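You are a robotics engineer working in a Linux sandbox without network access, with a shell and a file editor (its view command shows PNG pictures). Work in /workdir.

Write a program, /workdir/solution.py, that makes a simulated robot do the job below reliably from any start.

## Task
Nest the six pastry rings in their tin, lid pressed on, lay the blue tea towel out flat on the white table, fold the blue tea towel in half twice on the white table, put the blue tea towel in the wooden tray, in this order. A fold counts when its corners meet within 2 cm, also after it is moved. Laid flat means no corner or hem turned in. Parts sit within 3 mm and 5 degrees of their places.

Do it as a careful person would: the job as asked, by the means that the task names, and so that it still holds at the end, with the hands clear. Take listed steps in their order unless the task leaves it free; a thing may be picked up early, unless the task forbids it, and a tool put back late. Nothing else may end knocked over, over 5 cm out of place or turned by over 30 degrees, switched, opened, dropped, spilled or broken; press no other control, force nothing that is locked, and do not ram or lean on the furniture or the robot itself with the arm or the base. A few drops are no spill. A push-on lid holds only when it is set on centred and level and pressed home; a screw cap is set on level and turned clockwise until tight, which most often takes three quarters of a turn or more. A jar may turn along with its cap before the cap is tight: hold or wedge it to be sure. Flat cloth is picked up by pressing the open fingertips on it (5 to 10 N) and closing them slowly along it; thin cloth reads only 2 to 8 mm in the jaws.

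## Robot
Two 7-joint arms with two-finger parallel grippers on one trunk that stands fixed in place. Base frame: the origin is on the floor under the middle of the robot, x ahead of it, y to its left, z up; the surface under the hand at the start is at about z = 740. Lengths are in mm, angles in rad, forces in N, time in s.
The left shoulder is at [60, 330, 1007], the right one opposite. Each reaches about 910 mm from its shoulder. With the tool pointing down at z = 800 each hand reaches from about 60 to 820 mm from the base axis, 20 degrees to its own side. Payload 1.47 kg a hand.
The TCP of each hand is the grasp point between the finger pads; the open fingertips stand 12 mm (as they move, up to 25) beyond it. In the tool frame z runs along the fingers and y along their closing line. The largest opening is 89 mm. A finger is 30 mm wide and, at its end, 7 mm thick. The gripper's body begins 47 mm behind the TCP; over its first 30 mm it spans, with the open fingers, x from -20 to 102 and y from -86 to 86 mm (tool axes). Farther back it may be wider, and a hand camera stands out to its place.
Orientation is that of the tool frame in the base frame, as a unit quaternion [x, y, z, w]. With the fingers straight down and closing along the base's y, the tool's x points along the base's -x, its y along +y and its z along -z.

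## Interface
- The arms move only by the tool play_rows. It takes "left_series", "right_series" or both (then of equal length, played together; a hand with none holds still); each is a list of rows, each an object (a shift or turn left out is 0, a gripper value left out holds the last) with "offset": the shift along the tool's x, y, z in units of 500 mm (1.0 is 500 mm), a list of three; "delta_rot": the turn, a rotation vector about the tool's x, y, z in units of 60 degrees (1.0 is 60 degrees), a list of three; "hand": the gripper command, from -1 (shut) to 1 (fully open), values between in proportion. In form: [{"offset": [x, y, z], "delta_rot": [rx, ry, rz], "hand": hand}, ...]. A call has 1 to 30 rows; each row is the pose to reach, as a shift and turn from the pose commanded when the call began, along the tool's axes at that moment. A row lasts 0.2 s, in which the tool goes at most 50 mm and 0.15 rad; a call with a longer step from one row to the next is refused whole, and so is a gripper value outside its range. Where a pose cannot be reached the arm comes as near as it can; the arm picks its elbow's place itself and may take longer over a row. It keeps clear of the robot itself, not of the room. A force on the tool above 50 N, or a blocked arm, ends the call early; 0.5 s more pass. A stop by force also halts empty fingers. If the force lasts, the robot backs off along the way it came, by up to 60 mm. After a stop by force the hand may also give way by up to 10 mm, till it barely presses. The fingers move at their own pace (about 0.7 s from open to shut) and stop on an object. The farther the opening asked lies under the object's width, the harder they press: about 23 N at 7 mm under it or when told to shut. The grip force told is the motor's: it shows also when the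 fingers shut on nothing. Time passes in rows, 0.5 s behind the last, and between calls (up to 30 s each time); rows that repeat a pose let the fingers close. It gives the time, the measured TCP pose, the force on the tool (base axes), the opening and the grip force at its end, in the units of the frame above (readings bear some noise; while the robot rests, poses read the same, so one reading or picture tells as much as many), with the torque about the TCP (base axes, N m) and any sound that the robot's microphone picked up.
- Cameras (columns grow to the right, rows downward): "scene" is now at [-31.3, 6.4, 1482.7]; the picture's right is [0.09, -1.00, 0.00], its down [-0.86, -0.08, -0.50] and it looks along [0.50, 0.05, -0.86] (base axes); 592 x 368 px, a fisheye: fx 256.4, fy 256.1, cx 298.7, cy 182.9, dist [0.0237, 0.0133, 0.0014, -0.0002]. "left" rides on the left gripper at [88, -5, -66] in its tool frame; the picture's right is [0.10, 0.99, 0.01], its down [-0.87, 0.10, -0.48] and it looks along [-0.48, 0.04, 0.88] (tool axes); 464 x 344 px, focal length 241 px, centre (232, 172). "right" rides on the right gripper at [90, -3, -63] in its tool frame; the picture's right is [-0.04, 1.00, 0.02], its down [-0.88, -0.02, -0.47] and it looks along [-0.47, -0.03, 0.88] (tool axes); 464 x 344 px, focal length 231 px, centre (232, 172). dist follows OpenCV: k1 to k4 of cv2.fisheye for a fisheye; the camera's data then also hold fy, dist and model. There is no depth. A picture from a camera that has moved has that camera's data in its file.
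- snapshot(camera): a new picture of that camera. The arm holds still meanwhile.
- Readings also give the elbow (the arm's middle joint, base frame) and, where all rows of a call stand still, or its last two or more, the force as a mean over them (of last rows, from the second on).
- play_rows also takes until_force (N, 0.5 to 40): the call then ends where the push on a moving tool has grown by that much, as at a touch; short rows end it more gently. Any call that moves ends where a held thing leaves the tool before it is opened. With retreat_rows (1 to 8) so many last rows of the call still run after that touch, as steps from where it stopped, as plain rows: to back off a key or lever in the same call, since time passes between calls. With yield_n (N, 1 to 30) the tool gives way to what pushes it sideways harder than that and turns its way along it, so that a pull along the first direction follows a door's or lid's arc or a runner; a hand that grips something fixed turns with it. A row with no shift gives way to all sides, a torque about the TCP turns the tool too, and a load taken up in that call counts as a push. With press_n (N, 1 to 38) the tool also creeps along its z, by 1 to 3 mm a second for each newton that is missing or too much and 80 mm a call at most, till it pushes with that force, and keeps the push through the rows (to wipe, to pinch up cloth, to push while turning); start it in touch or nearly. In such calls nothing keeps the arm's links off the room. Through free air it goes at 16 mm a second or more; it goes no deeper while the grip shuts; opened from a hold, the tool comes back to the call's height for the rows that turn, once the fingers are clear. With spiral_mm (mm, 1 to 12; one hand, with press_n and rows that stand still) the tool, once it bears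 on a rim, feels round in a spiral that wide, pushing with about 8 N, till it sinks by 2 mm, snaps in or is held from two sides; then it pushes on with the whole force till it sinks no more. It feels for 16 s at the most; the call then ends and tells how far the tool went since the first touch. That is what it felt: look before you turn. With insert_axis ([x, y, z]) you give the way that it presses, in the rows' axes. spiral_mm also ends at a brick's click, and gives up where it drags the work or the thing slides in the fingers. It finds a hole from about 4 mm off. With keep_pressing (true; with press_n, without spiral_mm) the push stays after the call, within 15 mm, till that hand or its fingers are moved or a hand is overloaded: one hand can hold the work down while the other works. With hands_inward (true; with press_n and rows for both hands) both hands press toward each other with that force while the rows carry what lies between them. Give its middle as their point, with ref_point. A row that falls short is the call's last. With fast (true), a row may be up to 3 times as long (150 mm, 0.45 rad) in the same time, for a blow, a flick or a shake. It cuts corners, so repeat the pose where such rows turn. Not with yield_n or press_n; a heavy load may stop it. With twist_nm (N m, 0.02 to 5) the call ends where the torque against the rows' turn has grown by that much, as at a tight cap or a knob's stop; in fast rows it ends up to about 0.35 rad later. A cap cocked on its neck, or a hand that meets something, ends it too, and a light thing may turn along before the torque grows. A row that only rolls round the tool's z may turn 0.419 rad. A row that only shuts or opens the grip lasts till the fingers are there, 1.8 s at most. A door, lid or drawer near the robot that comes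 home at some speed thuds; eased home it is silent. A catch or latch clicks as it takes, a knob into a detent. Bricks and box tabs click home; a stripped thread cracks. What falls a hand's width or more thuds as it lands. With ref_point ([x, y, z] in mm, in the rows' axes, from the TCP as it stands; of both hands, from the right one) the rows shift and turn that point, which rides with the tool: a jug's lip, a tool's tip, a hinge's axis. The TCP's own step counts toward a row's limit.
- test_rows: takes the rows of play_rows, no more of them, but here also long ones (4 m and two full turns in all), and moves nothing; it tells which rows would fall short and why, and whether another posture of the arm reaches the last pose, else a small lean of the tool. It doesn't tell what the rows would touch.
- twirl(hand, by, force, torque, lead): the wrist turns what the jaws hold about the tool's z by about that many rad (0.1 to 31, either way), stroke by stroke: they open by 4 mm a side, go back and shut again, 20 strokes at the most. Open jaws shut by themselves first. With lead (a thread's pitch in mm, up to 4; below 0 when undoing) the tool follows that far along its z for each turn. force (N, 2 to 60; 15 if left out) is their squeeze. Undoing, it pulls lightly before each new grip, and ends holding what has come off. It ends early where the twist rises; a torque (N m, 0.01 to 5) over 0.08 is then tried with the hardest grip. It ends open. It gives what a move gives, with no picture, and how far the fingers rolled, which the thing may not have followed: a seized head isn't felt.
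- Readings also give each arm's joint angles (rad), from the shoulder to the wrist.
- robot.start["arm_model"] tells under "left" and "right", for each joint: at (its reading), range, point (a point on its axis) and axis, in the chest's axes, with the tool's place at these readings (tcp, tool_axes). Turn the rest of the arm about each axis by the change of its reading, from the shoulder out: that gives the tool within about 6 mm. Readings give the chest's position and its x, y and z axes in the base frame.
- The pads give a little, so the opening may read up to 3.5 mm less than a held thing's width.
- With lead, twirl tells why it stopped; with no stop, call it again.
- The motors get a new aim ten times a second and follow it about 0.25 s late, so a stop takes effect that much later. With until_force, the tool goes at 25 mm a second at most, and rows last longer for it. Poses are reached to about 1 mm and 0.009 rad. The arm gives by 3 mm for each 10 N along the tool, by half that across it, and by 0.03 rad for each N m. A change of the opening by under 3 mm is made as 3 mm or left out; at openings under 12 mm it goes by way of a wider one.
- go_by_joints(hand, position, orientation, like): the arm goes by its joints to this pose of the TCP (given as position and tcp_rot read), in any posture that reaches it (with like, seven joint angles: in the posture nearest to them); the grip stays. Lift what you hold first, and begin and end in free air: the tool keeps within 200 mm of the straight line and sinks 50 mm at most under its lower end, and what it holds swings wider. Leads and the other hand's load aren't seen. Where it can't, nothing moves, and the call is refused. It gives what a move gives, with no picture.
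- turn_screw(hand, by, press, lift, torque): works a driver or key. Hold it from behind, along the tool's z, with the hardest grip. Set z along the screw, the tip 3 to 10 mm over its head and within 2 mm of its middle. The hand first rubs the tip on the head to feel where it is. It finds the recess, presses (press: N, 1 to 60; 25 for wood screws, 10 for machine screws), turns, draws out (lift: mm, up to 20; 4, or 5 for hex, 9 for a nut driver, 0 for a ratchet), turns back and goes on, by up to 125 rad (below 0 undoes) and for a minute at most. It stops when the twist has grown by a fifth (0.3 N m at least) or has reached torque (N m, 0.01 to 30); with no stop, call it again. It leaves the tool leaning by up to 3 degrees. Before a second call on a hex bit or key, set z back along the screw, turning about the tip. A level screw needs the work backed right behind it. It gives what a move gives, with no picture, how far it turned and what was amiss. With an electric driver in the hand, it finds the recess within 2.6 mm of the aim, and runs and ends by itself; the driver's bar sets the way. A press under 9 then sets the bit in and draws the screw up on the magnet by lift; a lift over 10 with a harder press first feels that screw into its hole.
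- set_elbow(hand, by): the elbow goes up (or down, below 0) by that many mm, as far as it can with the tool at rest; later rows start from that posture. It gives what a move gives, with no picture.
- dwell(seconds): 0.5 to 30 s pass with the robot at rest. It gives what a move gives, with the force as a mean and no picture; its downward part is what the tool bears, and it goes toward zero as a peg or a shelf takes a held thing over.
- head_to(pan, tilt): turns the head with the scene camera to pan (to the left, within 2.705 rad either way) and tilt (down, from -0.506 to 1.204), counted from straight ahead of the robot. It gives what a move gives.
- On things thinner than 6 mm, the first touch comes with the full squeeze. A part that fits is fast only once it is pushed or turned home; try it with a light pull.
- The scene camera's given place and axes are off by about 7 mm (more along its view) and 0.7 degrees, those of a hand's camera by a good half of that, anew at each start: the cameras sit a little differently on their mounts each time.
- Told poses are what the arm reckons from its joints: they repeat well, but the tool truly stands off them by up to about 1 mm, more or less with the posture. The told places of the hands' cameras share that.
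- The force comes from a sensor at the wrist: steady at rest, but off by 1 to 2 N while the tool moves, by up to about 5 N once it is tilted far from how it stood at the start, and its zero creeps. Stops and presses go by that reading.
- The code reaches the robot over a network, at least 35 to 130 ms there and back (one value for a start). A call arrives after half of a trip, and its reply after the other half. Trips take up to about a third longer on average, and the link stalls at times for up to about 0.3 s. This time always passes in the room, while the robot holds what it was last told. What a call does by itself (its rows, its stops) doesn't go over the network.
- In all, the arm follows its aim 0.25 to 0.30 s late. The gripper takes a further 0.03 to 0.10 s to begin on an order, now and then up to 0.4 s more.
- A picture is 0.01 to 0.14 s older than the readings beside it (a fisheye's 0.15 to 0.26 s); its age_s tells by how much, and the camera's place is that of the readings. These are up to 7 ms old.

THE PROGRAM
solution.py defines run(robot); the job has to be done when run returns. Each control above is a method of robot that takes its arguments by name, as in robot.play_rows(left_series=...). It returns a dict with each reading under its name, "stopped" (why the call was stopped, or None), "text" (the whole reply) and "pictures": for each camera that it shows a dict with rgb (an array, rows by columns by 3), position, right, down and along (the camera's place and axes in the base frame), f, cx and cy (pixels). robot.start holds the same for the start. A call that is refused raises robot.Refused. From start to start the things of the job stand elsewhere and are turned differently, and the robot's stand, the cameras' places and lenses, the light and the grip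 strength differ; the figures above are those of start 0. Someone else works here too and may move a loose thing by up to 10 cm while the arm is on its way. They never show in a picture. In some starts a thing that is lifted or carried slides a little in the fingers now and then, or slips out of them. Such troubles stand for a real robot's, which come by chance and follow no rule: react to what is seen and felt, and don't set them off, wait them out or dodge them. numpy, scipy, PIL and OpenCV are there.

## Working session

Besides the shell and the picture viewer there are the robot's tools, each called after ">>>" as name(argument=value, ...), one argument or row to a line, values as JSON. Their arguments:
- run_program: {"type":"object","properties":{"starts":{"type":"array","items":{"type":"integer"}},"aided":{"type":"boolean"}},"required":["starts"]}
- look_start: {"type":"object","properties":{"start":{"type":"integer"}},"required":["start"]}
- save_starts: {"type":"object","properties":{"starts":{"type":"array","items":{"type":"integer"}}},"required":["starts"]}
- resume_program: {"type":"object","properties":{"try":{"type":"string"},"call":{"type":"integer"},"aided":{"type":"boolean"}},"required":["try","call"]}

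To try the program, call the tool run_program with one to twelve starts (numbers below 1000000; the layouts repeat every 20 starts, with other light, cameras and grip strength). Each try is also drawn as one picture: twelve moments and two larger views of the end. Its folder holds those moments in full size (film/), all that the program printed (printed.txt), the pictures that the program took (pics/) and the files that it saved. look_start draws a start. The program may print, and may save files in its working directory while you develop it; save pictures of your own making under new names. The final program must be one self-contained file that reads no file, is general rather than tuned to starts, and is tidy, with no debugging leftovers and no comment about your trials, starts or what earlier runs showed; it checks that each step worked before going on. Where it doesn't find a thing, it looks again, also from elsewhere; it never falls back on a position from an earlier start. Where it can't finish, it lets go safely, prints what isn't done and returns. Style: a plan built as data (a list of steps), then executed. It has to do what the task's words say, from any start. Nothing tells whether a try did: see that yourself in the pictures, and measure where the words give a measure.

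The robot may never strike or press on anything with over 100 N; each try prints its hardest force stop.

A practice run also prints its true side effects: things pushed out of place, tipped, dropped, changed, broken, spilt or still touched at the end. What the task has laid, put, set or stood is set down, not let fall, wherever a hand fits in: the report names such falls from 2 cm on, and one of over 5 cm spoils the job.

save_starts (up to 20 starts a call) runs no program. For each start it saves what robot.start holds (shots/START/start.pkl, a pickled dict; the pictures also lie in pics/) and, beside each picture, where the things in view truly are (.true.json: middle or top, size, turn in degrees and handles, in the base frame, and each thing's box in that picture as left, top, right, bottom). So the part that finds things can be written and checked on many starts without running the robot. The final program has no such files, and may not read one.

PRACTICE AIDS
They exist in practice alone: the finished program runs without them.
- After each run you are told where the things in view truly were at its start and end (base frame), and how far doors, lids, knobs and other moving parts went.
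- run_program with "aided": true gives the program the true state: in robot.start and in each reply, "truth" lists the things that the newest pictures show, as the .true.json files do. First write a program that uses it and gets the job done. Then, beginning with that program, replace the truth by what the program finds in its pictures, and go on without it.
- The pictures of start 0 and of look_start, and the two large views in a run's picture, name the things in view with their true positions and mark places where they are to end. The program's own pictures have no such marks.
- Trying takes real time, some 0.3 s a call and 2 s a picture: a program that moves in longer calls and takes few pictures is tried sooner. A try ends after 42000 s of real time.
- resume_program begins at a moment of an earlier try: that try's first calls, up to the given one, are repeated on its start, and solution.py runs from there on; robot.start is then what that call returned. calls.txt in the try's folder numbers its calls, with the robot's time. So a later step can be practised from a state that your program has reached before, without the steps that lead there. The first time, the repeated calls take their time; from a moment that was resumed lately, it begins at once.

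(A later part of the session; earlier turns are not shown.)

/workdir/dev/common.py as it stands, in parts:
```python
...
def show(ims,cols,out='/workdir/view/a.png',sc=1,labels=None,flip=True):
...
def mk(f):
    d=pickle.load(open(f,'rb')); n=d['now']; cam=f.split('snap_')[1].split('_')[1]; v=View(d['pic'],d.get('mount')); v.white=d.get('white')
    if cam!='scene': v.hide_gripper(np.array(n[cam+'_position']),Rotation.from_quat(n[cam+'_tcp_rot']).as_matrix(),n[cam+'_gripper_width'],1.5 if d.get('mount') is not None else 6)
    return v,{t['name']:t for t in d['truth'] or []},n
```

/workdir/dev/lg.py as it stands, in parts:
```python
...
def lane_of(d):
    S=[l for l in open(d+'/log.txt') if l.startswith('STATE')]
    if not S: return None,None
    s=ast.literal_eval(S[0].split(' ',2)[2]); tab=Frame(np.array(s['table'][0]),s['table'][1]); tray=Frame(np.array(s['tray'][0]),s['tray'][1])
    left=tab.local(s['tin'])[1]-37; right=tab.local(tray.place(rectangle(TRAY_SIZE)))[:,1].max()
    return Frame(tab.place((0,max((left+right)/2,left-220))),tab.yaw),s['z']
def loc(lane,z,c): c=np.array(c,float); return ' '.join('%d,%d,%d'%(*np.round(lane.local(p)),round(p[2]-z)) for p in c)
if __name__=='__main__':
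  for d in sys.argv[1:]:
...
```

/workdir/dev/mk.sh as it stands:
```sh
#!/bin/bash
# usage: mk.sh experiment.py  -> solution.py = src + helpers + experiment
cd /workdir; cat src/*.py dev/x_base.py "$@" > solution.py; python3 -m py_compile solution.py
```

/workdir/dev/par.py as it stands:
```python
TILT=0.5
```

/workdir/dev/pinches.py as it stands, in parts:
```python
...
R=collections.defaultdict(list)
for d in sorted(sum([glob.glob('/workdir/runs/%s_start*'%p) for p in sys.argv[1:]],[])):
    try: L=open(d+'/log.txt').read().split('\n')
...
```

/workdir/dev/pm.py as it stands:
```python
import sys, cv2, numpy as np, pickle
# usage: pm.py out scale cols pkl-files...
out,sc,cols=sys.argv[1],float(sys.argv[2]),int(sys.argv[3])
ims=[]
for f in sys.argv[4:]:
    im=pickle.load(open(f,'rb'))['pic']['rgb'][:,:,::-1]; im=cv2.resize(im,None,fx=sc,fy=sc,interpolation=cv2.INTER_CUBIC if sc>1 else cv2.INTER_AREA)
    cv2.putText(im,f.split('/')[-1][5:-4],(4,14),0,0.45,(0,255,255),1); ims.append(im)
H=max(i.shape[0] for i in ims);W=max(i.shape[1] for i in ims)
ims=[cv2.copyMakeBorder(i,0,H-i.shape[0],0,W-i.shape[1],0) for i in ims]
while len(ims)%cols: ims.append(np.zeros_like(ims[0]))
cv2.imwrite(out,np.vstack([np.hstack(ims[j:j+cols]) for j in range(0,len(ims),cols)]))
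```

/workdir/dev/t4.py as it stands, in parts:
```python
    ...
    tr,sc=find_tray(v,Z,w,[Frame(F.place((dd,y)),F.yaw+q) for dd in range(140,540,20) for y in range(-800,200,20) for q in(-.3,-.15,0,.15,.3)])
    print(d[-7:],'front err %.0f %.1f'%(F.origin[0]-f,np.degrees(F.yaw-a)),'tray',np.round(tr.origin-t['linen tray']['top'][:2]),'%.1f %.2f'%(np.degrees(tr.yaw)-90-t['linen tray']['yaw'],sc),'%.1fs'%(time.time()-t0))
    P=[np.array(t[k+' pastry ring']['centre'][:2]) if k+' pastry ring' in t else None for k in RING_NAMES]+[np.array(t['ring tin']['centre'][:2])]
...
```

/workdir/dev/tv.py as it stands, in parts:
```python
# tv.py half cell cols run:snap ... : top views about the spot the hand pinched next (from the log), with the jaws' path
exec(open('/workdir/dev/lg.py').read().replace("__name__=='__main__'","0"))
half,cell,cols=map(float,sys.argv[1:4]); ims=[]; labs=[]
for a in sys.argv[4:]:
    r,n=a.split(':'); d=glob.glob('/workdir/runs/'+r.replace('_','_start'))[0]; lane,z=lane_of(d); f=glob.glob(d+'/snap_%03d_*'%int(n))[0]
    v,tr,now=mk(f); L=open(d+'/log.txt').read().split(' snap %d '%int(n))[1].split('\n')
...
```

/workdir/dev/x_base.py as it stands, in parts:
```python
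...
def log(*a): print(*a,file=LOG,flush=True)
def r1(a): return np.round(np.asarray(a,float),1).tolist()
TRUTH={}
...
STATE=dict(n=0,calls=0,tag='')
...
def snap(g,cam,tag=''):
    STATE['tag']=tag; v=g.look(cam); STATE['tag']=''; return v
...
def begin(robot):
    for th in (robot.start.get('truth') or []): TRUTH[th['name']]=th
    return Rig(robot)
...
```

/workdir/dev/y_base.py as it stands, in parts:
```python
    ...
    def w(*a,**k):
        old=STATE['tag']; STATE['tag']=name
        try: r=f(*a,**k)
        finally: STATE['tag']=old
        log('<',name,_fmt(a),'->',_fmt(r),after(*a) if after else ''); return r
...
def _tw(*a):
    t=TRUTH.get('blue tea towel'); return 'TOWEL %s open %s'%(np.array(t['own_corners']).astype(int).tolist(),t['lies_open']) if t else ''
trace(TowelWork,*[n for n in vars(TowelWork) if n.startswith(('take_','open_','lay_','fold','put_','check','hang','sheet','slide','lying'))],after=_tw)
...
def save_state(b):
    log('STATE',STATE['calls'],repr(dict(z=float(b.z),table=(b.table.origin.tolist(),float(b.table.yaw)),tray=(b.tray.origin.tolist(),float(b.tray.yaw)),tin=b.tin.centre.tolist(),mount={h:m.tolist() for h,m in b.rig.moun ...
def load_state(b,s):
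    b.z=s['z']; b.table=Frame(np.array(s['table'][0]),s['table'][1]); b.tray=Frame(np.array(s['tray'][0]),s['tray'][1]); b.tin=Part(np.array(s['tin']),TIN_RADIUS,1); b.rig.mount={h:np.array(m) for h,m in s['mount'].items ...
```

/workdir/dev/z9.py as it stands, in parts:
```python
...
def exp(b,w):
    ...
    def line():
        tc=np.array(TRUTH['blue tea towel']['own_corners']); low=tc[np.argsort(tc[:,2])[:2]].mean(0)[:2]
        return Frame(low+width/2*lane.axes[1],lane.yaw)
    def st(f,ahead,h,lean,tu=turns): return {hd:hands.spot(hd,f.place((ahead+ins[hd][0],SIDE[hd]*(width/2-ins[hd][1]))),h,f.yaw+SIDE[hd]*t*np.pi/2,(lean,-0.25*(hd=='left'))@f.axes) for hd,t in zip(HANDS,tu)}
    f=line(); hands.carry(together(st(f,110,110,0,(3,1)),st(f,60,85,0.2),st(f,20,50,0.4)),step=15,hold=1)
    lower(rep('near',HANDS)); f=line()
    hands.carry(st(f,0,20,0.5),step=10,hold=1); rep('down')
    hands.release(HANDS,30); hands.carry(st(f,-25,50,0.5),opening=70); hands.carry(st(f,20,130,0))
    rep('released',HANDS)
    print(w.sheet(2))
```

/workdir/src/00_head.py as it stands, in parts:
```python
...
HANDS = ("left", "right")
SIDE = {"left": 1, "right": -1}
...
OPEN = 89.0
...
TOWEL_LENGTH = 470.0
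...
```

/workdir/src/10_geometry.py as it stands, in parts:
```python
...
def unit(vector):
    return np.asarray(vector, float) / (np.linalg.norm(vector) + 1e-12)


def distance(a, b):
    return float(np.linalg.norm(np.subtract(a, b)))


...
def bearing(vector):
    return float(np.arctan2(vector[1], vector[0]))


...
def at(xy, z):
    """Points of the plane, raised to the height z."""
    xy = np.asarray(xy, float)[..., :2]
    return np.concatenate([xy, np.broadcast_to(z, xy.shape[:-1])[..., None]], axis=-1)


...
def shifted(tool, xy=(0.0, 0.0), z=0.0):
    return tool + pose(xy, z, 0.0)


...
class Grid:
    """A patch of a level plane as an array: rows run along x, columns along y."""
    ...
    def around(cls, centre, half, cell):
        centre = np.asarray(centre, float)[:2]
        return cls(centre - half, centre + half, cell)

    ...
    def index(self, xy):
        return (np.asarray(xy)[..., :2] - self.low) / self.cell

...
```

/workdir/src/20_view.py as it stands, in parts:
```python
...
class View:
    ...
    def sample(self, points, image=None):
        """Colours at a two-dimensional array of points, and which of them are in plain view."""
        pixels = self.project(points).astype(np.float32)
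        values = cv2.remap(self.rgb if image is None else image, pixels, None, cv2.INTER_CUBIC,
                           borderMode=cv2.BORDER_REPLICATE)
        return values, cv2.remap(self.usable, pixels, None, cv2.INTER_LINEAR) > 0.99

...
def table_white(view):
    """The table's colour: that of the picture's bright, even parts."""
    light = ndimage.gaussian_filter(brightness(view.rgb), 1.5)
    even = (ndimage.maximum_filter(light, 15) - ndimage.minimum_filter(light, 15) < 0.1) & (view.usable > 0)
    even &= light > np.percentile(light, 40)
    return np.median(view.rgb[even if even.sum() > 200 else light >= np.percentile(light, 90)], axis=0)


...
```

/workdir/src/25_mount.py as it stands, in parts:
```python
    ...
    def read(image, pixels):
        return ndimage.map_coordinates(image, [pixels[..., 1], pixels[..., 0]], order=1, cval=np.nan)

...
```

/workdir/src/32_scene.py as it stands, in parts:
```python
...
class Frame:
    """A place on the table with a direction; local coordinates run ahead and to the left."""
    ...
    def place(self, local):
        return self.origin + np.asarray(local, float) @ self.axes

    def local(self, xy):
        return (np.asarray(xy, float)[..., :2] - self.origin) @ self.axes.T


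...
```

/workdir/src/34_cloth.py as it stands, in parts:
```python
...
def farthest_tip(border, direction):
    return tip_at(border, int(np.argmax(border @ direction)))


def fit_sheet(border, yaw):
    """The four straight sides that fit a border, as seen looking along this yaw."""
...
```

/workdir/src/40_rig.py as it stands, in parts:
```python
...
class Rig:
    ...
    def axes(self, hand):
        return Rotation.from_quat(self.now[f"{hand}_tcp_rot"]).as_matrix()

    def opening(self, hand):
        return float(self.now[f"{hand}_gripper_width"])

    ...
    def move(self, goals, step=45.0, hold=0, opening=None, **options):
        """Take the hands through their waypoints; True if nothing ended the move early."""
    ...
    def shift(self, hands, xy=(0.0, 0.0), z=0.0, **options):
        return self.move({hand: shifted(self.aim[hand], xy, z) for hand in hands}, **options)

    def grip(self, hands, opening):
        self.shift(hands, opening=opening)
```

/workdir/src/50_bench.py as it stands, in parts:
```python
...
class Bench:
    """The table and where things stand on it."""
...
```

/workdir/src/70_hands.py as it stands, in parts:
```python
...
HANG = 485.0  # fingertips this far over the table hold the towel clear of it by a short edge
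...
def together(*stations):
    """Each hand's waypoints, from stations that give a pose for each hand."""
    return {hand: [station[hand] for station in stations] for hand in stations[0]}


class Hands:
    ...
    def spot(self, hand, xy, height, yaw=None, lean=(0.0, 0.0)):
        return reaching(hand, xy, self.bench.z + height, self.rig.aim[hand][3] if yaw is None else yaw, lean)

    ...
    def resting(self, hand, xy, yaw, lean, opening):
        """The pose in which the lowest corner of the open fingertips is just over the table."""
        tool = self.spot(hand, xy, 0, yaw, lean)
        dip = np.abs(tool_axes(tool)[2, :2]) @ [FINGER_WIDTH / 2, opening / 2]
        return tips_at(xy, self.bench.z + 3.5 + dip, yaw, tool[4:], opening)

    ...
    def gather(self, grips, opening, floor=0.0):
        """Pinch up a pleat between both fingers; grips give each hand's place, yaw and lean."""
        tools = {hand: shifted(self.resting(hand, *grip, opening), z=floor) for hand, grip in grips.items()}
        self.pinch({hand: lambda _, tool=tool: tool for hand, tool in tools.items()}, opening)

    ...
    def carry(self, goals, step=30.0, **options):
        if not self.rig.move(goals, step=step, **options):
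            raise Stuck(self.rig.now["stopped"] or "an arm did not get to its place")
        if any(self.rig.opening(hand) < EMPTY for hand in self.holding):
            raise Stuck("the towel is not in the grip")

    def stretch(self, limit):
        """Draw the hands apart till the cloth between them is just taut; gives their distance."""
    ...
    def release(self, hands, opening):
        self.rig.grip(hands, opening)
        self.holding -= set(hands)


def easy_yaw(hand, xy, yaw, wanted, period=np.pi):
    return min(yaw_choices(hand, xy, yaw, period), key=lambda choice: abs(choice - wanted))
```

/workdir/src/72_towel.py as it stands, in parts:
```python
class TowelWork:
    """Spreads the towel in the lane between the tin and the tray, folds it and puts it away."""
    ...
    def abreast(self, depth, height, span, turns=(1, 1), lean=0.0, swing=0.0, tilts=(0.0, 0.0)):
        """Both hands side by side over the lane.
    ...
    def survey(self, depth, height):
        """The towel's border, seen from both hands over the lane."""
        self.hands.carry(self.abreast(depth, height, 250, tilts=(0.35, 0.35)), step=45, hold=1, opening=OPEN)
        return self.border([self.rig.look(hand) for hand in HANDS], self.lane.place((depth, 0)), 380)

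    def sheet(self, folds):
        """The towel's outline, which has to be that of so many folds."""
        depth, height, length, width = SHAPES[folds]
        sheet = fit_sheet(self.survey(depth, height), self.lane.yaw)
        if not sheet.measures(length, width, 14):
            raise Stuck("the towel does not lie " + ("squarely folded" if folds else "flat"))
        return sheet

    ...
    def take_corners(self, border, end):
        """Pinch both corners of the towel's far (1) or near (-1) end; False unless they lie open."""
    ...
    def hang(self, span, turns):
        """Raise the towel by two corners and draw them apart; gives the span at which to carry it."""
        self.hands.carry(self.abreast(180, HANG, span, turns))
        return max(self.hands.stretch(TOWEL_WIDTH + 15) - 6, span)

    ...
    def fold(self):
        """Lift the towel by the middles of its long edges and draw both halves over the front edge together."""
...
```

```bash
cd /workdir && cat > dev/mkx.sh <<'E'
#!/bin/bash
# mkx.sh "rundirs" experiment.py... : solution that loads the matching state and calls exp(b,w)
cd /workdir
S=$(for d in $1; do grep -h '^STATE' $d/log.txt | tail -1 | cut -d' ' -f3-; done | paste -sd,)
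cat > dev/yr.py <<F
def run(robot):
    begin(robot); b=Bench(robot); w=TowelWork(b); snap(b.rig,'scene','first'); t=TRUTH['linen tray']['top']
    load_state(b,min([$S],key=lambda s:distance(s['tray'][0],t[:2]))); save_state(b)
    global rep
    def rep(tag,cams=('scene',)):
        vs=[snap(b.rig,cam,tag.replace(' ','')) for cam in cams]; c=np.array(TRUTH['blue tea towel']['own_corners'],float); c=np.c_[w.lane.local(c),c[:,2]-b.z]
        print(tag,'#%d s%d'%(STATE['calls'],STATE['n']),' '.join('%d,%d,%d'%tuple(p) for p in c.round()),'/'.join('%.1f'%b.rig.opening(h) for h in HANDS if b.rig.opening(h)<20)); return c
    try: exp(b,w)
    except Stuck as e: log('STUCK',e); print('STUCK',e); rep('stuck')
F
shift
bash dev/mk.sh dev/y_base.py "$@" dev/yr.py
E
cat > dev/z10.py <<'E'
def exp(b,w):
    rig,hands,lane=b.rig,w.hands,w.lane
    corners = w.sheet(0).corners; rep('flat')
    left, right = corners[2:].mean(axis=0), corners[:2].mean(axis=0)
    crease = Frame((left + right) / 2, bearing(left - right) - np.pi / 2)
    span, drop = distance(left, right) - 32, TOWEL_LENGTH / 2
    print(r1(lane.local(np.array([left,right]))))
    hands.gather({hand: (crease.place((-3, SIDE[hand] * span / 2)), crease.yaw + SIDE[hand] * np.pi / 2, (0.0, 0.0)) for hand in HANDS}, 46)
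    hands.carry({hand: shifted(rig.aim[hand], -2 * SIDE[hand] * crease.axes[1], drop - 20) for hand in HANDS})
    end=drop+75; span-=3
    for k in range(3):
        held= partial(w.abreast, span=span)
        hands.carry(held(200, drop + 25),step=25)
        if k==1:
            s=hands.stretch(330); print('span',span,s); span=s-1.5; held= partial(w.abreast, span=span); hands.carry(held(200, drop + 25))
        rep('hung',('scene',)+HANDS)
        if k<2:
            hands.carry(together(held(-45, drop + 25), held(-45, drop - 50)),step=25); rep('out')
            hands.carry(held(40, drop - 75),step=25); rep('edge')
        else:
            hands.carry(together(held(-45, drop + 25), held(-45, 70)),step=25); rep('out')
            hands.carry(held(60, 55),step=25); rep('edge')
        hands.carry(held(end - 110, 55, lean=-0.2),step=25); rep('mid')
        hands.carry(held(end - 30, 25, lean=-0.5),step=25); rep('down',HANDS)
E
bash dev/mkx.sh "runs/051_start11 runs/051_start8" dev/z10.py
```

```text
(no output)
```

>>> resume_program(
  try="051_start11",
  call=286,
  aided=true,
)

```text
start 11: the program ran to its end; ended at 503 s after 5 calls; force stops 3, the hardest at 259 N; side effects: none; picture: runs/052_start11/film.png
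truly, at the start (base frame, mm): smallest pastry ring middle [465.0, 265.0, 756.0], turned -40.0 degrees; very small pastry ring middle [307.0, 222.0, 756.0], turned -88.0 degrees; small pastry ring middle [463.0, 19.0, 756.0], turned -161.0 degrees; medium pastry ring middle [334.0, -43.0, 756.0], turned 29.0 degrees; large pastry ring middle [349.0, -108.0, 756.0], turned 42.0 degrees; largest pastry ring middle [367.0, -189.0, 756.0], turned -27.0 degrees; tin lid middle [405.0, 120.0, 755.0], turned 2.0 degrees; blue tea towel middle [547.0, -86.0, 761.0], its own corners [[629.0, 32.0, 743.0], [657.0, -62.0, 742.0], [446.0, -185.0, 742.0], [561.0, -93.0, 800.0]], 20% lying open; white table top [611.0, 288.0, 741.0], turned -85.0 degrees; linen tray top [567.0, -378.0, 747.0], turned -78.0 degrees; ring tin middle [513.0, 174.0, 760.0], turned -108.0 degrees; wooden tray middle [567.0, -378.0, 756.0], turned -78.0 degrees; green t-shirt middle [487.0, 459.0, 769.0], its own corners (two of the hem, then the upper outer ends) [[544.0, 405.0, 743.0], [453.0, 435.0, 742.0], [546.0, 523.0, 742.0], [533.0, 479.0, 777.0]], the middle of its top edge [522.0, 487.0, 770.0], 22% lying open
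truly, at the end (base frame, mm): tin lid middle [514.0, 174.0, 785.0], turned 5.0 degrees; blue tea towel middle [596.0, -45.0, 750.0], its own corners [[541.0, -21.0, 742.0], [627.0, -203.0, 746.0], [359.0, -61.0, 744.0], [637.0, -67.0, 744.0]], 44% lying open; white table top [611.0, 288.0, 741.0], turned -85.0 degrees; linen tray top [567.0, -378.0, 747.0], turned -78.0 degrees; ring tin middle [514.0, 174.0, 760.0], turned -108.0 degrees; wooden tray middle [567.0, -378.0, 756.0], turned -78.0 degrees
STUCK the towel does not lie flat
stuck #5 s4 250,30,1 321,-159,5 66,5,3 342,-24,3
```

>>> resume_program(
  try="051_start8",
  call=268,
  aided=true,
)

```text
start 8: the program ran to its end; ended at 570 s after 51 calls; force stops 0; side effects: blue towel is still touched; picture: runs/053_start8/film.png
truly, at the start (base frame, mm): smallest pastry ring middle [474.0, 29.0, 749.0], turned -151.0 degrees; very small pastry ring middle [306.0, 112.0, 749.0], turned 53.0 degrees; small pastry ring middle [300.0, -129.0, 749.0], turned 176.0 degrees; medium pastry ring middle [362.0, 27.0, 749.0], turned 71.0 degrees; large pastry ring middle [490.0, -241.0, 749.0], turned -107.0 degrees; largest pastry ring middle [308.0, -233.0, 749.0], turned 128.0 degrees; tin lid middle [352.0, 178.0, 748.0], turned 179.0 degrees; blue tea towel middle [499.0, -67.0, 759.0], its own corners [[614.0, 8.0, 740.0], [578.0, -75.0, 742.0], [382.0, -146.0, 735.0], [582.0, -14.0, 783.0]], 16% lying open; white table top [566.0, 264.0, 734.0], turned -90.0 degrees; linen tray top [441.0, -435.0, 740.0], turned -87.0 degrees; ring tin middle [479.0, 169.0, 753.0], turned -139.0 degrees; green t-shirt middle [456.0, 444.0, 763.0], its own corners (two of the hem, then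 the upper outer ends) [[508.0, 386.0, 736.0], [419.0, 423.0, 736.0], [519.0, 503.0, 736.0], [503.0, 461.0, 771.0]], the middle of its top edge [492.0, 469.0, 764.0], 22% lying open; wooden tray middle [441.0, -435.0, 749.0], turned -87.0 degrees
truly, at the end (base frame, mm): tin lid middle [481.0, 170.0, 779.0], turned 179.0 degrees; blue tea towel middle [398.0, -85.0, 740.0], its own corners [[292.0, 87.0, 746.0], [294.0, -242.0, 749.0], [290.0, -256.0, 739.0], [287.0, 74.0, 746.0]], 49% lying open; white table top [566.0, 264.0, 734.0], turned -90.0 degrees; linen tray top [441.0, -435.0, 740.0], turned -87.0 degrees; ring tin middle [481.0, 170.0, 753.0], turned -139.0 degrees; wooden tray middle [441.0, -435.0, 749.0], turned -87.0 degrees; green t-shirt middle [456.0, 444.0, 763.0], its own corners (two of the hem, then the upper outer ends) [[508.0, 386.0, 736.0], [419.0, 423.0, 736.0], [519.0, 503.0, 736.0], [503.0, 461.0, 771.0]], the middle of its top edge [492.0, 469.0, 764.0], 22% lying open
flat #5 s4 41,176,3 46,-152,10 505,-166,7 512,155,0 
[[277.0, 168.8], [276.7, -157.7]]
hung #13 s7 207,170,44 204,-157,43 224,-172,41 221,152,49 2.3/2.3
out #15 s8 -29,165,-29 -45,-156,-32 -32,-170,-34 -30,151,-27 2.3/2.3
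edge #17 s9 -19,170,-47 -16,-157,-49 -2,-172,-52 -14,154,-45 2.3/2.3
mid #19 s10 6,171,10 6,-156,11 2,-171,4 3,159,9 2.3/2.3
down #22 s12 72,173,10 70,-156,11 66,-171,4 69,160,9 2.3/2.3
span 291.4993973589951 302.9352088376738
hung #29 s15 199,168,43 193,-158,43 207,-170,38 203,155,40 2.3/2.3
out #31 s16 -50,168,-30 -74,-131,9 -32,-170,-35 -44,155,-34 2.3/2.3
edge #33 s17 -17,169,-49 -19,-158,-49 -2,-170,-54 -10,156,-53 2.3/2.3
mid #35 s18 8,170,10 10,-158,11 4,-170,5 4,159,11 2.3/2.3
down #38 s20 71,171,10 71,-158,11 65,-170,5 66,159,11 2.3/2.3
hung #42 s23 195,168,42 189,-160,44 203,-171,38 198,156,39 2.3/2.3
out #44 s24 -53,168,-147 -65,-160,-144 -44,-172,-151 -46,155,-150 2.3/2.3
edge #46 s25 -15,171,-128 -23,-158,-128 -5,-170,-134 -8,156,-134 2.3/2.3
mid #48 s26 9,170,11 11,-158,14 6,-171,4 5,158,11 2.3/2.3
down #51 s28 71,172,11 70,-157,14 66,-171,4 66,159,11 2.3/2.3
```

```bash
cd /workdir; cat > dev/z11.py <<'E'
def exp(b,w):
    rig,hands,lane=b.rig,w.hands,w.lane
    def tipsat(border,end): 
        t={h:farthest_tip(border,(end,SIDE[h])@lane.axes).place for h in HANDS}; print('  seen',[r1(lane.local(x)) for x in t.values()]); return t
    if VAR=='F':
        t=tipsat(w.survey(70,150),-1)
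        assert w.take_corners(w.survey(450,150),1); rep('taken')
        hands.carry(w.abreast(400,110,268)); span=hands.stretch(345); print(span); span-=3
        f=Frame((t['left']+t['right'])/2,bearing(t['left']-t['right'])-np.pi/2); sg=1
    else:
        assert w.take_corners(w.survey(70,150),-1); rep('taken')
        span=w.hang(265,(1,1))+3; print(span+3)
        hands.carry(together(*[w.abreast(d,h,span) for d,h in ((-45,HANG),(-45,420),(60,370),(250,240),(440,125))])); rep('trailed',('scene',)+HANDS)
        tc=np.array(TRUTH['blue tea towel']['own_corners']); low=tc[np.argsort(tc[:,2])[:2],:2]; low=low[np.argsort(-low[:,1])]
        f=Frame(low.mean(0),bearing(low[0]-low[1])-np.pi/2); sg=-1
    def over(ahead,h,lean,tu=1): return {hd:hands.spot(hd,f.place((25+ahead,SIDE[hd]*span/2)),h,f.yaw+SIDE[hd]*tu*np.pi/2,(lean,0)@f.axes) for hd in HANDS}
    hands.carry(together(over(230,160,0),over(110,110,0)),step=20); rep('over',HANDS)
    tu=1 if sg>0 else 0.5
    hands.carry(together(over(60,70,0.2*sg),over(20,40,0.4*sg,(1+tu)/2)),step=15); rep('near',HANDS)
    hands.carry(over(0,20 if sg>0 else 17,0.5 if sg>0 else -0.4,tu),step=10,hold=1); rep('down',('right',))
    hands.release(HANDS,30); rep('opened',HANDS)
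    if sg>0: hands.carry(over(-25,50,0.5),opening=70)
    else: rig.shift(HANDS,z=35,opening=60)
    hands.carry(over(20,130,0),opening=OPEN); rep('released',HANDS)
    # pat
    pat={hd:[shifted(hands.resting(hd,f.place((a,SIDE[hd]*(165-a))),f.yaw+SIDE[hd]*np.pi/4,(0,0),0),z=z) for a,z in ((45,30),(40,6),(10,3))] for hd in HANDS}
    hands.carry({h:p[0] for h,p in pat.items()},opening=0); hands.carry(pat,step=12); rig.shift(HANDS,hold=10,press_n=8); rig.shift(HANDS,z=100,step=20); rig.grip(HANDS,OPEN); rep('patted',HANDS)
E
echo "VAR='F'" > dev/par.py; bash dev/mkx.sh "runs/051_start8" dev/par.py dev/z11.py
```

```text
(no output)
```

>>> resume_program(
  try="051_start8",
  call=268,
  aided=true,
)

```text
start 8: the program ran to its end; ended at 541 s after 28 calls; force stops 0; side effects: none; picture: runs/054_start8/film.png
truly, at the start (base frame, mm): smallest pastry ring middle [474.0, 29.0, 749.0], turned -151.0 degrees; very small pastry ring middle [306.0, 112.0, 749.0], turned 53.0 degrees; small pastry ring middle [300.0, -129.0, 749.0], turned 176.0 degrees; medium pastry ring middle [362.0, 27.0, 749.0], turned 71.0 degrees; large pastry ring middle [490.0, -241.0, 749.0], turned -107.0 degrees; largest pastry ring middle [308.0, -233.0, 749.0], turned 128.0 degrees; tin lid middle [352.0, 178.0, 748.0], turned 179.0 degrees; blue tea towel middle [499.0, -67.0, 759.0], its own corners [[614.0, 8.0, 740.0], [578.0, -75.0, 742.0], [382.0, -146.0, 735.0], [582.0, -14.0, 783.0]], 16% lying open; white table top [566.0, 264.0, 734.0], turned -90.0 degrees; linen tray top [441.0, -435.0, 740.0], turned -87.0 degrees; ring tin middle [479.0, 169.0, 753.0], turned -139.0 degrees; green t-shirt middle [456.0, 444.0, 763.0], its own corners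 (two of the hem, then the upper outer ends) [[508.0, 386.0, 736.0], [419.0, 423.0, 736.0], [519.0, 503.0, 736.0], [503.0, 461.0, 771.0]], the middle of its top edge [492.0, 469.0, 764.0], 22% lying open; wooden tray middle [441.0, -435.0, 749.0], turned -87.0 degrees
truly, at the end (base frame, mm): tin lid middle [481.0, 170.0, 779.0], turned 179.0 degrees; blue tea towel middle [372.0, -65.0, 737.0], its own corners [[244.0, 86.0, 739.0], [287.0, -238.0, 745.0], [320.0, -220.0, 766.0], [297.0, 76.0, 742.0]], 50% lying open; white table top [566.0, 264.0, 734.0], turned -90.0 degrees; ring tin middle [481.0, 170.0, 753.0], turned -139.0 degrees; wooden tray middle [441.0, -435.0, 749.0], turned -87.0 degrees; green t-shirt middle [456.0, 444.0, 763.0], its own corners (two of the hem, then the upper outer ends) [[508.0, 386.0, 736.0], [419.0, 423.0, 736.0], [519.0, 503.0, 736.0], [503.0, 461.0, 771.0]], the middle of its top edge [492.0, 469.0, 764.0], 22% lying open
  seen [[42.6, 176.8], [42.2, -154.3]]
taken #11 s6 46,174,4 50,-152,10 475,-143,28 488,135,17 2.3/1.9
289.5438361108548
over #18 s8 34,172,4 62,-154,10 178,-144,121 178,153,111 2.3/1.9
near #21 s10 30,172,4 62,-154,10 82,-144,51 89,152,42 2.3/1.9
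down #23 s11 23,172,4 63,-153,10 62,-143,31 68,153,21 2.3/1.9
opened #26 s13 23,172,4 63,-153,10 73,-128,39 76,161,7 
STUCK an arm did not get to its place
stuck #28 s14 23,172,4 63,-153,10 96,-135,31 76,161,7
```

```bash
cd /workdir; echo "VAR='N'" > dev/par.py; bash dev/mkx.sh "runs/051_start8" dev/par.py dev/z11.py
```

```text
(no output)
```

>>> resume_program(
  try="051_start8",
  call=268,
  aided=true,
)

```text
start 8: the program ran to its end; ended at 562 s after 38 calls; force stops 0; side effects: none; picture: runs/055_start8/film.png
truly, at the start (base frame, mm): smallest pastry ring middle [474.0, 29.0, 749.0], turned -151.0 degrees; very small pastry ring middle [306.0, 112.0, 749.0], turned 53.0 degrees; small pastry ring middle [300.0, -129.0, 749.0], turned 176.0 degrees; medium pastry ring middle [362.0, 27.0, 749.0], turned 71.0 degrees; large pastry ring middle [490.0, -241.0, 749.0], turned -107.0 degrees; largest pastry ring middle [308.0, -233.0, 749.0], turned 128.0 degrees; tin lid middle [352.0, 178.0, 748.0], turned 179.0 degrees; blue tea towel middle [499.0, -67.0, 759.0], its own corners [[614.0, 8.0, 740.0], [578.0, -75.0, 742.0], [382.0, -146.0, 735.0], [582.0, -14.0, 783.0]], 16% lying open; white table top [566.0, 264.0, 734.0], turned -90.0 degrees; linen tray top [441.0, -435.0, 740.0], turned -87.0 degrees; ring tin middle [479.0, 169.0, 753.0], turned -139.0 degrees; green t-shirt middle [456.0, 444.0, 763.0], its own corners (two of the hem, then the upper outer ends) [[508.0, 386.0, 736.0], [419.0, 423.0, 736.0], [519.0, 503.0, 736.0], [503.0, 461.0, 771.0]], the middle of its top edge [492.0, 469.0, 764.0], 22% lying open; wooden tray middle [441.0, -435.0, 749.0], turned -87.0 degrees
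truly, at the end (base frame, mm): tin lid middle [481.0, 170.0, 779.0], turned 179.0 degrees; blue tea towel middle [374.0, -118.0, 737.0], its own corners [[257.0, 42.0, 748.0], [269.0, -283.0, 742.0], [256.0, -277.0, 739.0], [267.0, 49.0, 745.0]], 52% lying open; white table top [566.0, 264.0, 734.0], turned -90.0 degrees; linen tray top [441.0, -435.0, 740.0], turned -87.0 degrees; wooden tray middle [441.0, -435.0, 749.0], turned -87.0 degrees; ring tin middle [481.0, 170.0, 753.0], turned -139.0 degrees
taken #8 s4 72,155,32 69,-131,41 505,-166,7 511,156,0 1.9/1.9
295.01083173521334
trailed #16 s7 439,154,135 438,-146,143 48,-194,3 39,127,18 1.9/1.9
over #19 s9 173,124,122 183,-178,130 35,-193,3 54,130,18 1.9/1.9
near #22 s11 89,121,50 101,-180,59 34,-193,3 54,130,18 1.9/1.9
down #24 s12 73,119,26 81,-179,36 31,-192,3 51,128,19 1.9/1.9
opened #27 s14 50,115,29 60,-183,28 31,-192,4 52,128,19 
released #31 s16 41,122,20 46,-197,8 31,-192,3 49,130,17 
patted #38 s18 35,127,13 45,-198,7 32,-192,4 45,134,10
```

```bash
cd /workdir && cat > dev/mos.py <<'E'
# mos.py depth half cell cols run:snap+snap ... : lane-aligned top mosaics
exec(open('/workdir/dev/lg.py').read().replace("__name__=='__main__'","0"))
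def views(a):
    r,n=a.split(':'); d=glob.glob('/workdir/runs/'+r.replace('_','_start'))[0]; lane,z=lane_of(d)
    V=[mk(glob.glob(d+'/snap_%03d_*'%int(k))[0]) for k in n.split('+')]
    return lane,z,[v[0] for v in V],V[-1][1]
if __name__=='__main__':
  dep,half,cell,cols=sys.argv[1:5]; ims=[]; dep=eval(dep); dep=dep if isinstance(dep,tuple) else (dep,0)
  for a in sys.argv[5:]:
    lane,z,V,tr=views(a); G=Grid.around(dep,np.array(eval(half)),float(cell)); P=at(lane.place(G.xy),z+4); im=0;W=1e-60
    for v in V:
        c,s=v.sample(P); w=s/np.linalg.norm(P-v.position,axis=-1)**12; im=im+c/(v.white if v.white is not None else table_white(v))*200*w[...,None]; W=W+w
    im=np.clip(im/W[...,None],0,255).astype(np.uint8).copy()
    for p in tr['blue tea towel']['own_corners']: cv2.circle(im,tuple(int(round(x)) for x in G.index(lane.local(p))[::-1]),2,(255,0,0),-1)
    ims.append(im)
  show(ims,int(cols),labels=sys.argv[5:])
E
ls runs/036_start18/*sheet* | head -2; python3 dev/mos.py 280 "(270,200)" 1.05 4 051_8:67+68 051_11:71+72 051_11:75+76 051_8:71+72
```

```text
runs/036_start18/snap_059_left_sheet.pkl
runs/036_start18/snap_060_right_sheet.pkl
```

View /workdir/view/a.png

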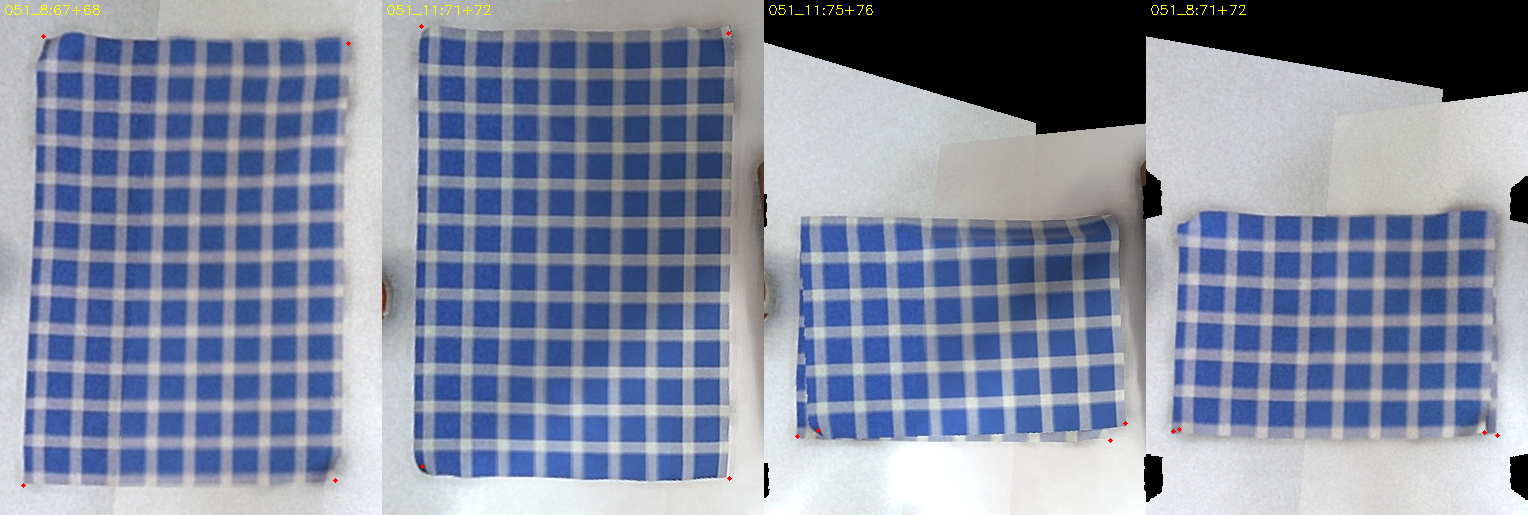

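```bash
cd /workdir && cat > dev/z12.py <<'E'
def exp(b,w):
    rig,hands,lane=b.rig,w.hands,w.lane
    def shape():
        c=fit_sheet(w.survey(270,260),lane.yaw).corners; print('  diag NR-FL minus NL-FR %.1f'%(distance(c[0],c[2])-distance(c[1],c[3])),lane.local(c).round().tolist()); rep('flat',()); return c
    for force,pair in ((4,(2,0)),(8,(2,0)),(4,(3,1))):
        c=shape(); ends=dict(zip(HANDS,c[list(pair)])); mid=c.mean(0)
        def pad(h,inset,z=0,op=30):
            out=unit(ends[h]-mid); yaw=easy_yaw(h,ends[h],bearing(out),SIDE[h]*np.pi*0.75)
            return shifted(hands.resting(h,ends[h]-inset*out,yaw,(0,0),op),z=z)
        hands.carry({h:[pad(h,60,60),pad(h,60)] for h in HANDS},opening=30,step=25)
        rig.move({h:[pad(h,60)]*5+[pad(h,50)]*5 for h in HANDS},step=3,press_n=force); print([rig.force(h) for h in HANDS]); rep('pulled')
        rig.move({h:[pad(h,0)] for h in HANDS},step=6,press_n=force); rep('stroked')
        hands.carry({h:pad(h,0,60) for h in HANDS})
    shape()
E
bash dev/mkx.sh "runs/051_start8" dev/z12.py
```

```text
(no output)
```

>>> resume_program(
  try="051_start8",
  call=268,
  aided=true,
)

```text
start 8: the program ran to its end; ended at 563 s after 31 calls; force stops 0; side effects: none; picture: runs/056_start8/film.png
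truly, at the start (base frame, mm): smallest pastry ring middle [474.0, 29.0, 749.0], turned -151.0 degrees; very small pastry ring middle [306.0, 112.0, 749.0], turned 53.0 degrees; small pastry ring middle [300.0, -129.0, 749.0], turned 176.0 degrees; medium pastry ring middle [362.0, 27.0, 749.0], turned 71.0 degrees; large pastry ring middle [490.0, -241.0, 749.0], turned -107.0 degrees; largest pastry ring middle [308.0, -233.0, 749.0], turned 128.0 degrees; tin lid middle [352.0, 178.0, 748.0], turned 179.0 degrees; blue tea towel middle [499.0, -67.0, 759.0], its own corners [[614.0, 8.0, 740.0], [578.0, -75.0, 742.0], [382.0, -146.0, 735.0], [582.0, -14.0, 783.0]], 16% lying open; white table top [566.0, 264.0, 734.0], turned -90.0 degrees; linen tray top [441.0, -435.0, 740.0], turned -87.0 degrees; ring tin middle [479.0, 169.0, 753.0], turned -139.0 degrees; green t-shirt middle [456.0, 444.0, 763.0], its own corners (two of the hem, then the upper outer ends) [[508.0, 386.0, 736.0], [419.0, 423.0, 736.0], [519.0, 503.0, 736.0], [503.0, 461.0, 771.0]], the middle of its top edge [492.0, 469.0, 764.0], 22% lying open; wooden tray middle [441.0, -435.0, 749.0], turned -87.0 degrees
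truly, at the end (base frame, mm): tin lid middle [452.0, 195.0, 779.0], turned -180.0 degrees; blue tea towel middle [645.0, 8.0, 742.0], its own corners [[390.0, 18.0, 736.0], [577.0, -102.0, 735.0], [852.0, -152.0, 735.0], [786.0, 171.0, 735.0]], 62% lying open; white table top [566.0, 264.0, 734.0], turned -90.0 degrees; linen tray top [441.0, -435.0, 740.0], turned -87.0 degrees; ring tin middle [452.0, 195.0, 753.0], turned -138.0 degrees; wooden tray middle [441.0, -435.0, 749.0], turned -87.0 degrees
  diag NR-FL minus NL-FR -15.1 [[47.0, -155.0], [507.0, -160.0], [513.0, 158.0], [41.0, 179.0]]
flat #4 s3 41,176,3 46,-152,10 505,-166,7 512,155,0 
[array([-1.6, -1. ,  4.5]), array([1.2, 1.8, 5.6])]
pulled #7 s4 47,174,4 39,-154,8 505,-167,1 519,159,0 
stroked #9 s5 77,161,4 26,-161,4 481,-147,0 544,171,0 
  diag NR-FL minus NL-FR 67.9 [[255.0, 104.0], [553.0, -71.0], [691.0, 218.0], [400.0, 279.0]]
flat #13 s7 258,93,2 429,24,0 539,-77,0 662,223,0 
[array([-3.5,  0.9,  6.4]), array([2.2, 0.3, 8.4])]
pulled #16 s8 251,96,0 427,21,0 539,-77,0 670,224,0 
stroked #18 s9 206,90,19 407,-4,0 574,-61,0 634,256,0 
  diag NR-FL minus NL-FR 75.1 [[164.0, 85.0], [586.0, -52.0], [640.0, 251.0], [291.0, 261.0]]
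flat #22 s11 175,105,18 367,-1,0 579,-54,0 598,269,0 
[array([ 0.5, -0.6,  2.9]), array([-0.8,  1. ,  4.1])]
pulled #25 s12 173,106,13 366,-4,0 588,-56,0 597,271,0 
stroked #27 s13 167,100,1 354,-19,0 627,-65,1 562,252,0 
  diag NR-FL minus NL-FR -52.4 [[174.0, -4.0], [635.0, -78.0], [579.0, 233.0], [202.0, 212.0]]
flat #31 s15 168,102,1 354,-19,0 629,-72,0 565,252,0
```

```bash
cd /workdir && python3 dev/pm.py view/a.png 0.85 3 runs/056_start8/snap_00[567]*; grep -E "^  #(8|9|10|11) " runs/056_start8/log.txt | cut -c1-220
```

```text
  #8 play 9 {'press_n': 4} t=524 real 11.1 stopped in row 9 (right hand): the arm was blocked; th   ('l', [729.7, 72.7, 761.8], [-2.8, -1.5, 1.2], 29.6) ('r', [289.2, -221.8, 769.6], [3.0, 2.2, 0.4], 30.0)
  #9 snap 5 scene
  #10 play 3  t=526 real 6.2    ('l', [734.5, 79.3, 823.6], [0.3, 0.4, -0.8], 29.6) ('r', [269.8, -240.6, 823.0], [0.2, 0.7, 0.3], 30.0)
  #11 play 18  t=530 real 4.2    ('l', [494.0, 52.4, 1018.2], [-0.6, 0.0, -0.3], 88.9) ('r', [494.4, -216.0, 1016.5], [0.0, 0.7, 0.4], 88.9)
```

View /workdir/view/a.png

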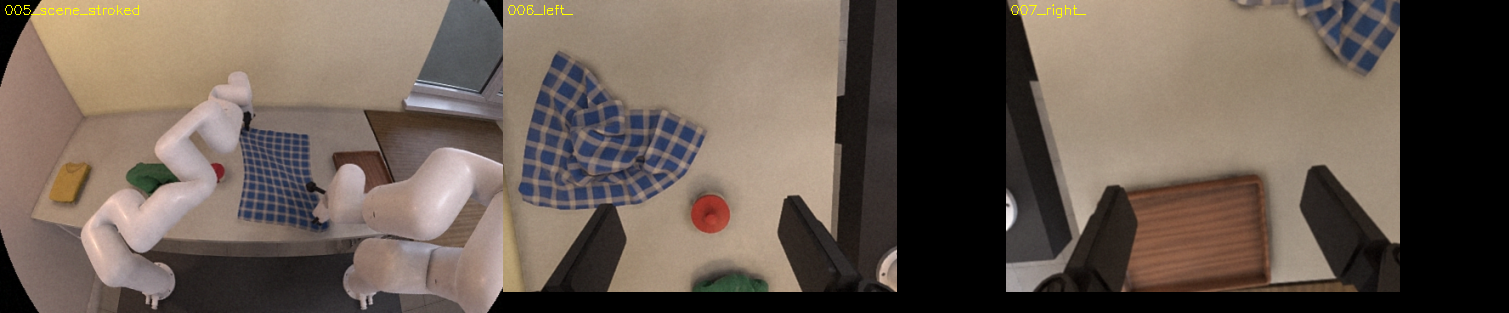

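```bash
cd /workdir && cat > dev/z12.py <<'E'
def exp(b,w):
    rig,hands,lane=b.rig,w.hands,w.lane
    def shape():
        c=fit_sheet(w.survey(270,260),lane.yaw).corners; print('  diag NR-FL minus NL-FR %.1f'%(distance(c[0],c[2])-distance(c[1],c[3])),lane.local(c).round().tolist()); rep('flat',()); assert distance(c[0],c[2])>540; return c
    for pull,pair in ((9,(2,0)),(14,(2,0)),(20,(2,0))):
        c=shape(); ends=dict(zip(HANDS,c[list(pair)])); mid=c.mean(0)
        def pad(h,inset,z=0,op=0):
            out=unit(ends[h]-mid); yaw=easy_yaw(h,ends[h],bearing(out)+np.pi/2,SIDE[h]*np.pi*0.5)
            return shifted(hands.resting(h,ends[h]-inset*out,yaw,(0,0),op),z=z)
        hands.carry({h:[pad(h,60,60),pad(h,55,2),pad(h,16,0)] for h in HANDS},opening=0,step=25)
        rig.move({h:[pad(h,16)]*5+[pad(h,16-pull)]*3 for h in HANDS},step=3,press_n=5); print([rig.force(h) for h in HANDS])
        rig.move({h:[pad(h,16-3)] for h in HANDS},step=3,hold=2,press_n=5)
        hands.carry({h:pad(h,13,60) for h in HANDS})
    shape()
    w.fold(); rep('folded')
E
bash dev/mkx.sh "runs/051_start8" dev/z12.py
```

```text
(no output)
```

>>> resume_program(
  try="051_start8",
  call=268,
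  aided=true,
)

```text
start 8: the program ran to its end; ended at 553 s after 29 calls; force stops 0; side effects: none; picture: runs/057_start8/film.png
truly, at the start (base frame, mm): smallest pastry ring middle [474.0, 29.0, 749.0], turned -151.0 degrees; very small pastry ring middle [306.0, 112.0, 749.0], turned 53.0 degrees; small pastry ring middle [300.0, -129.0, 749.0], turned 176.0 degrees; medium pastry ring middle [362.0, 27.0, 749.0], turned 71.0 degrees; large pastry ring middle [490.0, -241.0, 749.0], turned -107.0 degrees; largest pastry ring middle [308.0, -233.0, 749.0], turned 128.0 degrees; tin lid middle [352.0, 178.0, 748.0], turned 179.0 degrees; blue tea towel middle [499.0, -67.0, 759.0], its own corners [[614.0, 8.0, 740.0], [578.0, -75.0, 742.0], [382.0, -146.0, 735.0], [582.0, -14.0, 783.0]], 16% lying open; white table top [566.0, 264.0, 734.0], turned -90.0 degrees; linen tray top [441.0, -435.0, 740.0], turned -87.0 degrees; ring tin middle [479.0, 169.0, 753.0], turned -139.0 degrees; green t-shirt middle [456.0, 444.0, 763.0], its own corners (two of the hem, then the upper outer ends) [[508.0, 386.0, 736.0], [419.0, 423.0, 736.0], [519.0, 503.0, 736.0], [503.0, 461.0, 771.0]], the middle of its top edge [492.0, 469.0, 764.0], 22% lying open; wooden tray middle [441.0, -435.0, 749.0], turned -87.0 degrees
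truly, at the end (base frame, mm): tin lid middle [481.0, 170.0, 779.0], turned 179.0 degrees; blue tea towel middle [505.0, -77.0, 736.0], its own corners [[287.0, 79.0, 739.0], [268.0, -244.0, 739.0], [719.0, -235.0, 735.0], [745.0, 88.0, 735.0]], 91% lying open; white table top [566.0, 264.0, 734.0], turned -90.0 degrees; linen tray top [441.0, -435.0, 740.0], turned -87.0 degrees; ring tin middle [481.0, 170.0, 753.0], turned -139.0 degrees; wooden tray middle [441.0, -435.0, 749.0], turned -87.0 degrees
  diag NR-FL minus NL-FR -14.9 [[47.0, -155.0], [507.0, -160.0], [513.0, 159.0], [41.0, 179.0]]
flat #4 s3 41,176,3 46,-152,10 505,-166,7 512,155,0 
[array([-1.4, -0.9,  5.3]), array([1.8, 1.1, 4.6])]
  diag NR-FL minus NL-FR 2.6 [[46.0, -152.0], [513.0, -160.0], [523.0, 164.0], [54.0, 177.0]]
flat #11 s5 51,176,4 40,-156,5 510,-164,0 522,164,0 
[array([-1.8, -1.6,  5.5]), array([1.7, 2.2, 4.5])]
  diag NR-FL minus NL-FR 16.2 [[47.0, -144.0], [505.0, -155.0], [525.0, 158.0], [60.0, 167.0]]
flat #18 s7 59,170,4 41,-158,4 501,-161,0 524,165,0 
[array([-2.5, -1.7,  4.1]), array([2.5, 1.7, 4.6])]
  diag NR-FL minus NL-FR 51.2 [[49.0, -149.0], [500.0, -136.0], [526.0, 166.0], [68.0, 154.0]]
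flat #25 s9 66,164,4 44,-159,4 495,-154,0 524,169,0 
STUCK the towel does not lie flat
stuck #29 s12 66,164,4 44,-159,4 495,-154,0 524,169,0
```

```bash
cd /workdir && cat > dev/hv.py <<'E'
exec(open('/workdir/dev/mos.py').read().replace("__name__=='__main__':\n  dep","0:\n  dep"))
ims=[];labs=[]
for a in sys.argv[1:]:
    lane,z,V,tr=views(a); G=Grid((0,-230),(520,230),2.0); P=at(lane.place(np.stack([np.full(G.shape,180),G.xy[...,1]],-1)),z+G.xy[...,0])
    im,s=V[0].sample(P); ims.append(im*190/np.percentile(im,90)); labs.append(a)
show(ims,7,labels=labs)
E
ls runs/051_*/*after_hang* | sed -E 's/runs.051_start([0-9]+).snap_0*([0-9]+)_.*/051_\1:\2/' | tr '\n' ' '; python3 dev/hv.py 051_11:65 051_11:92 051_11:93 051_12:56 051_5:60 051_5:61 051_8:61
```

```text
051_11:65 051_11:68 051_11:92 051_11:93 051_12:56 051_12:59 051_12:65 051_12:68 051_12:74 051_12:77 051_12:83 051_12:86 051_5:60 051_5:61 051_8:61 051_8:64 
```

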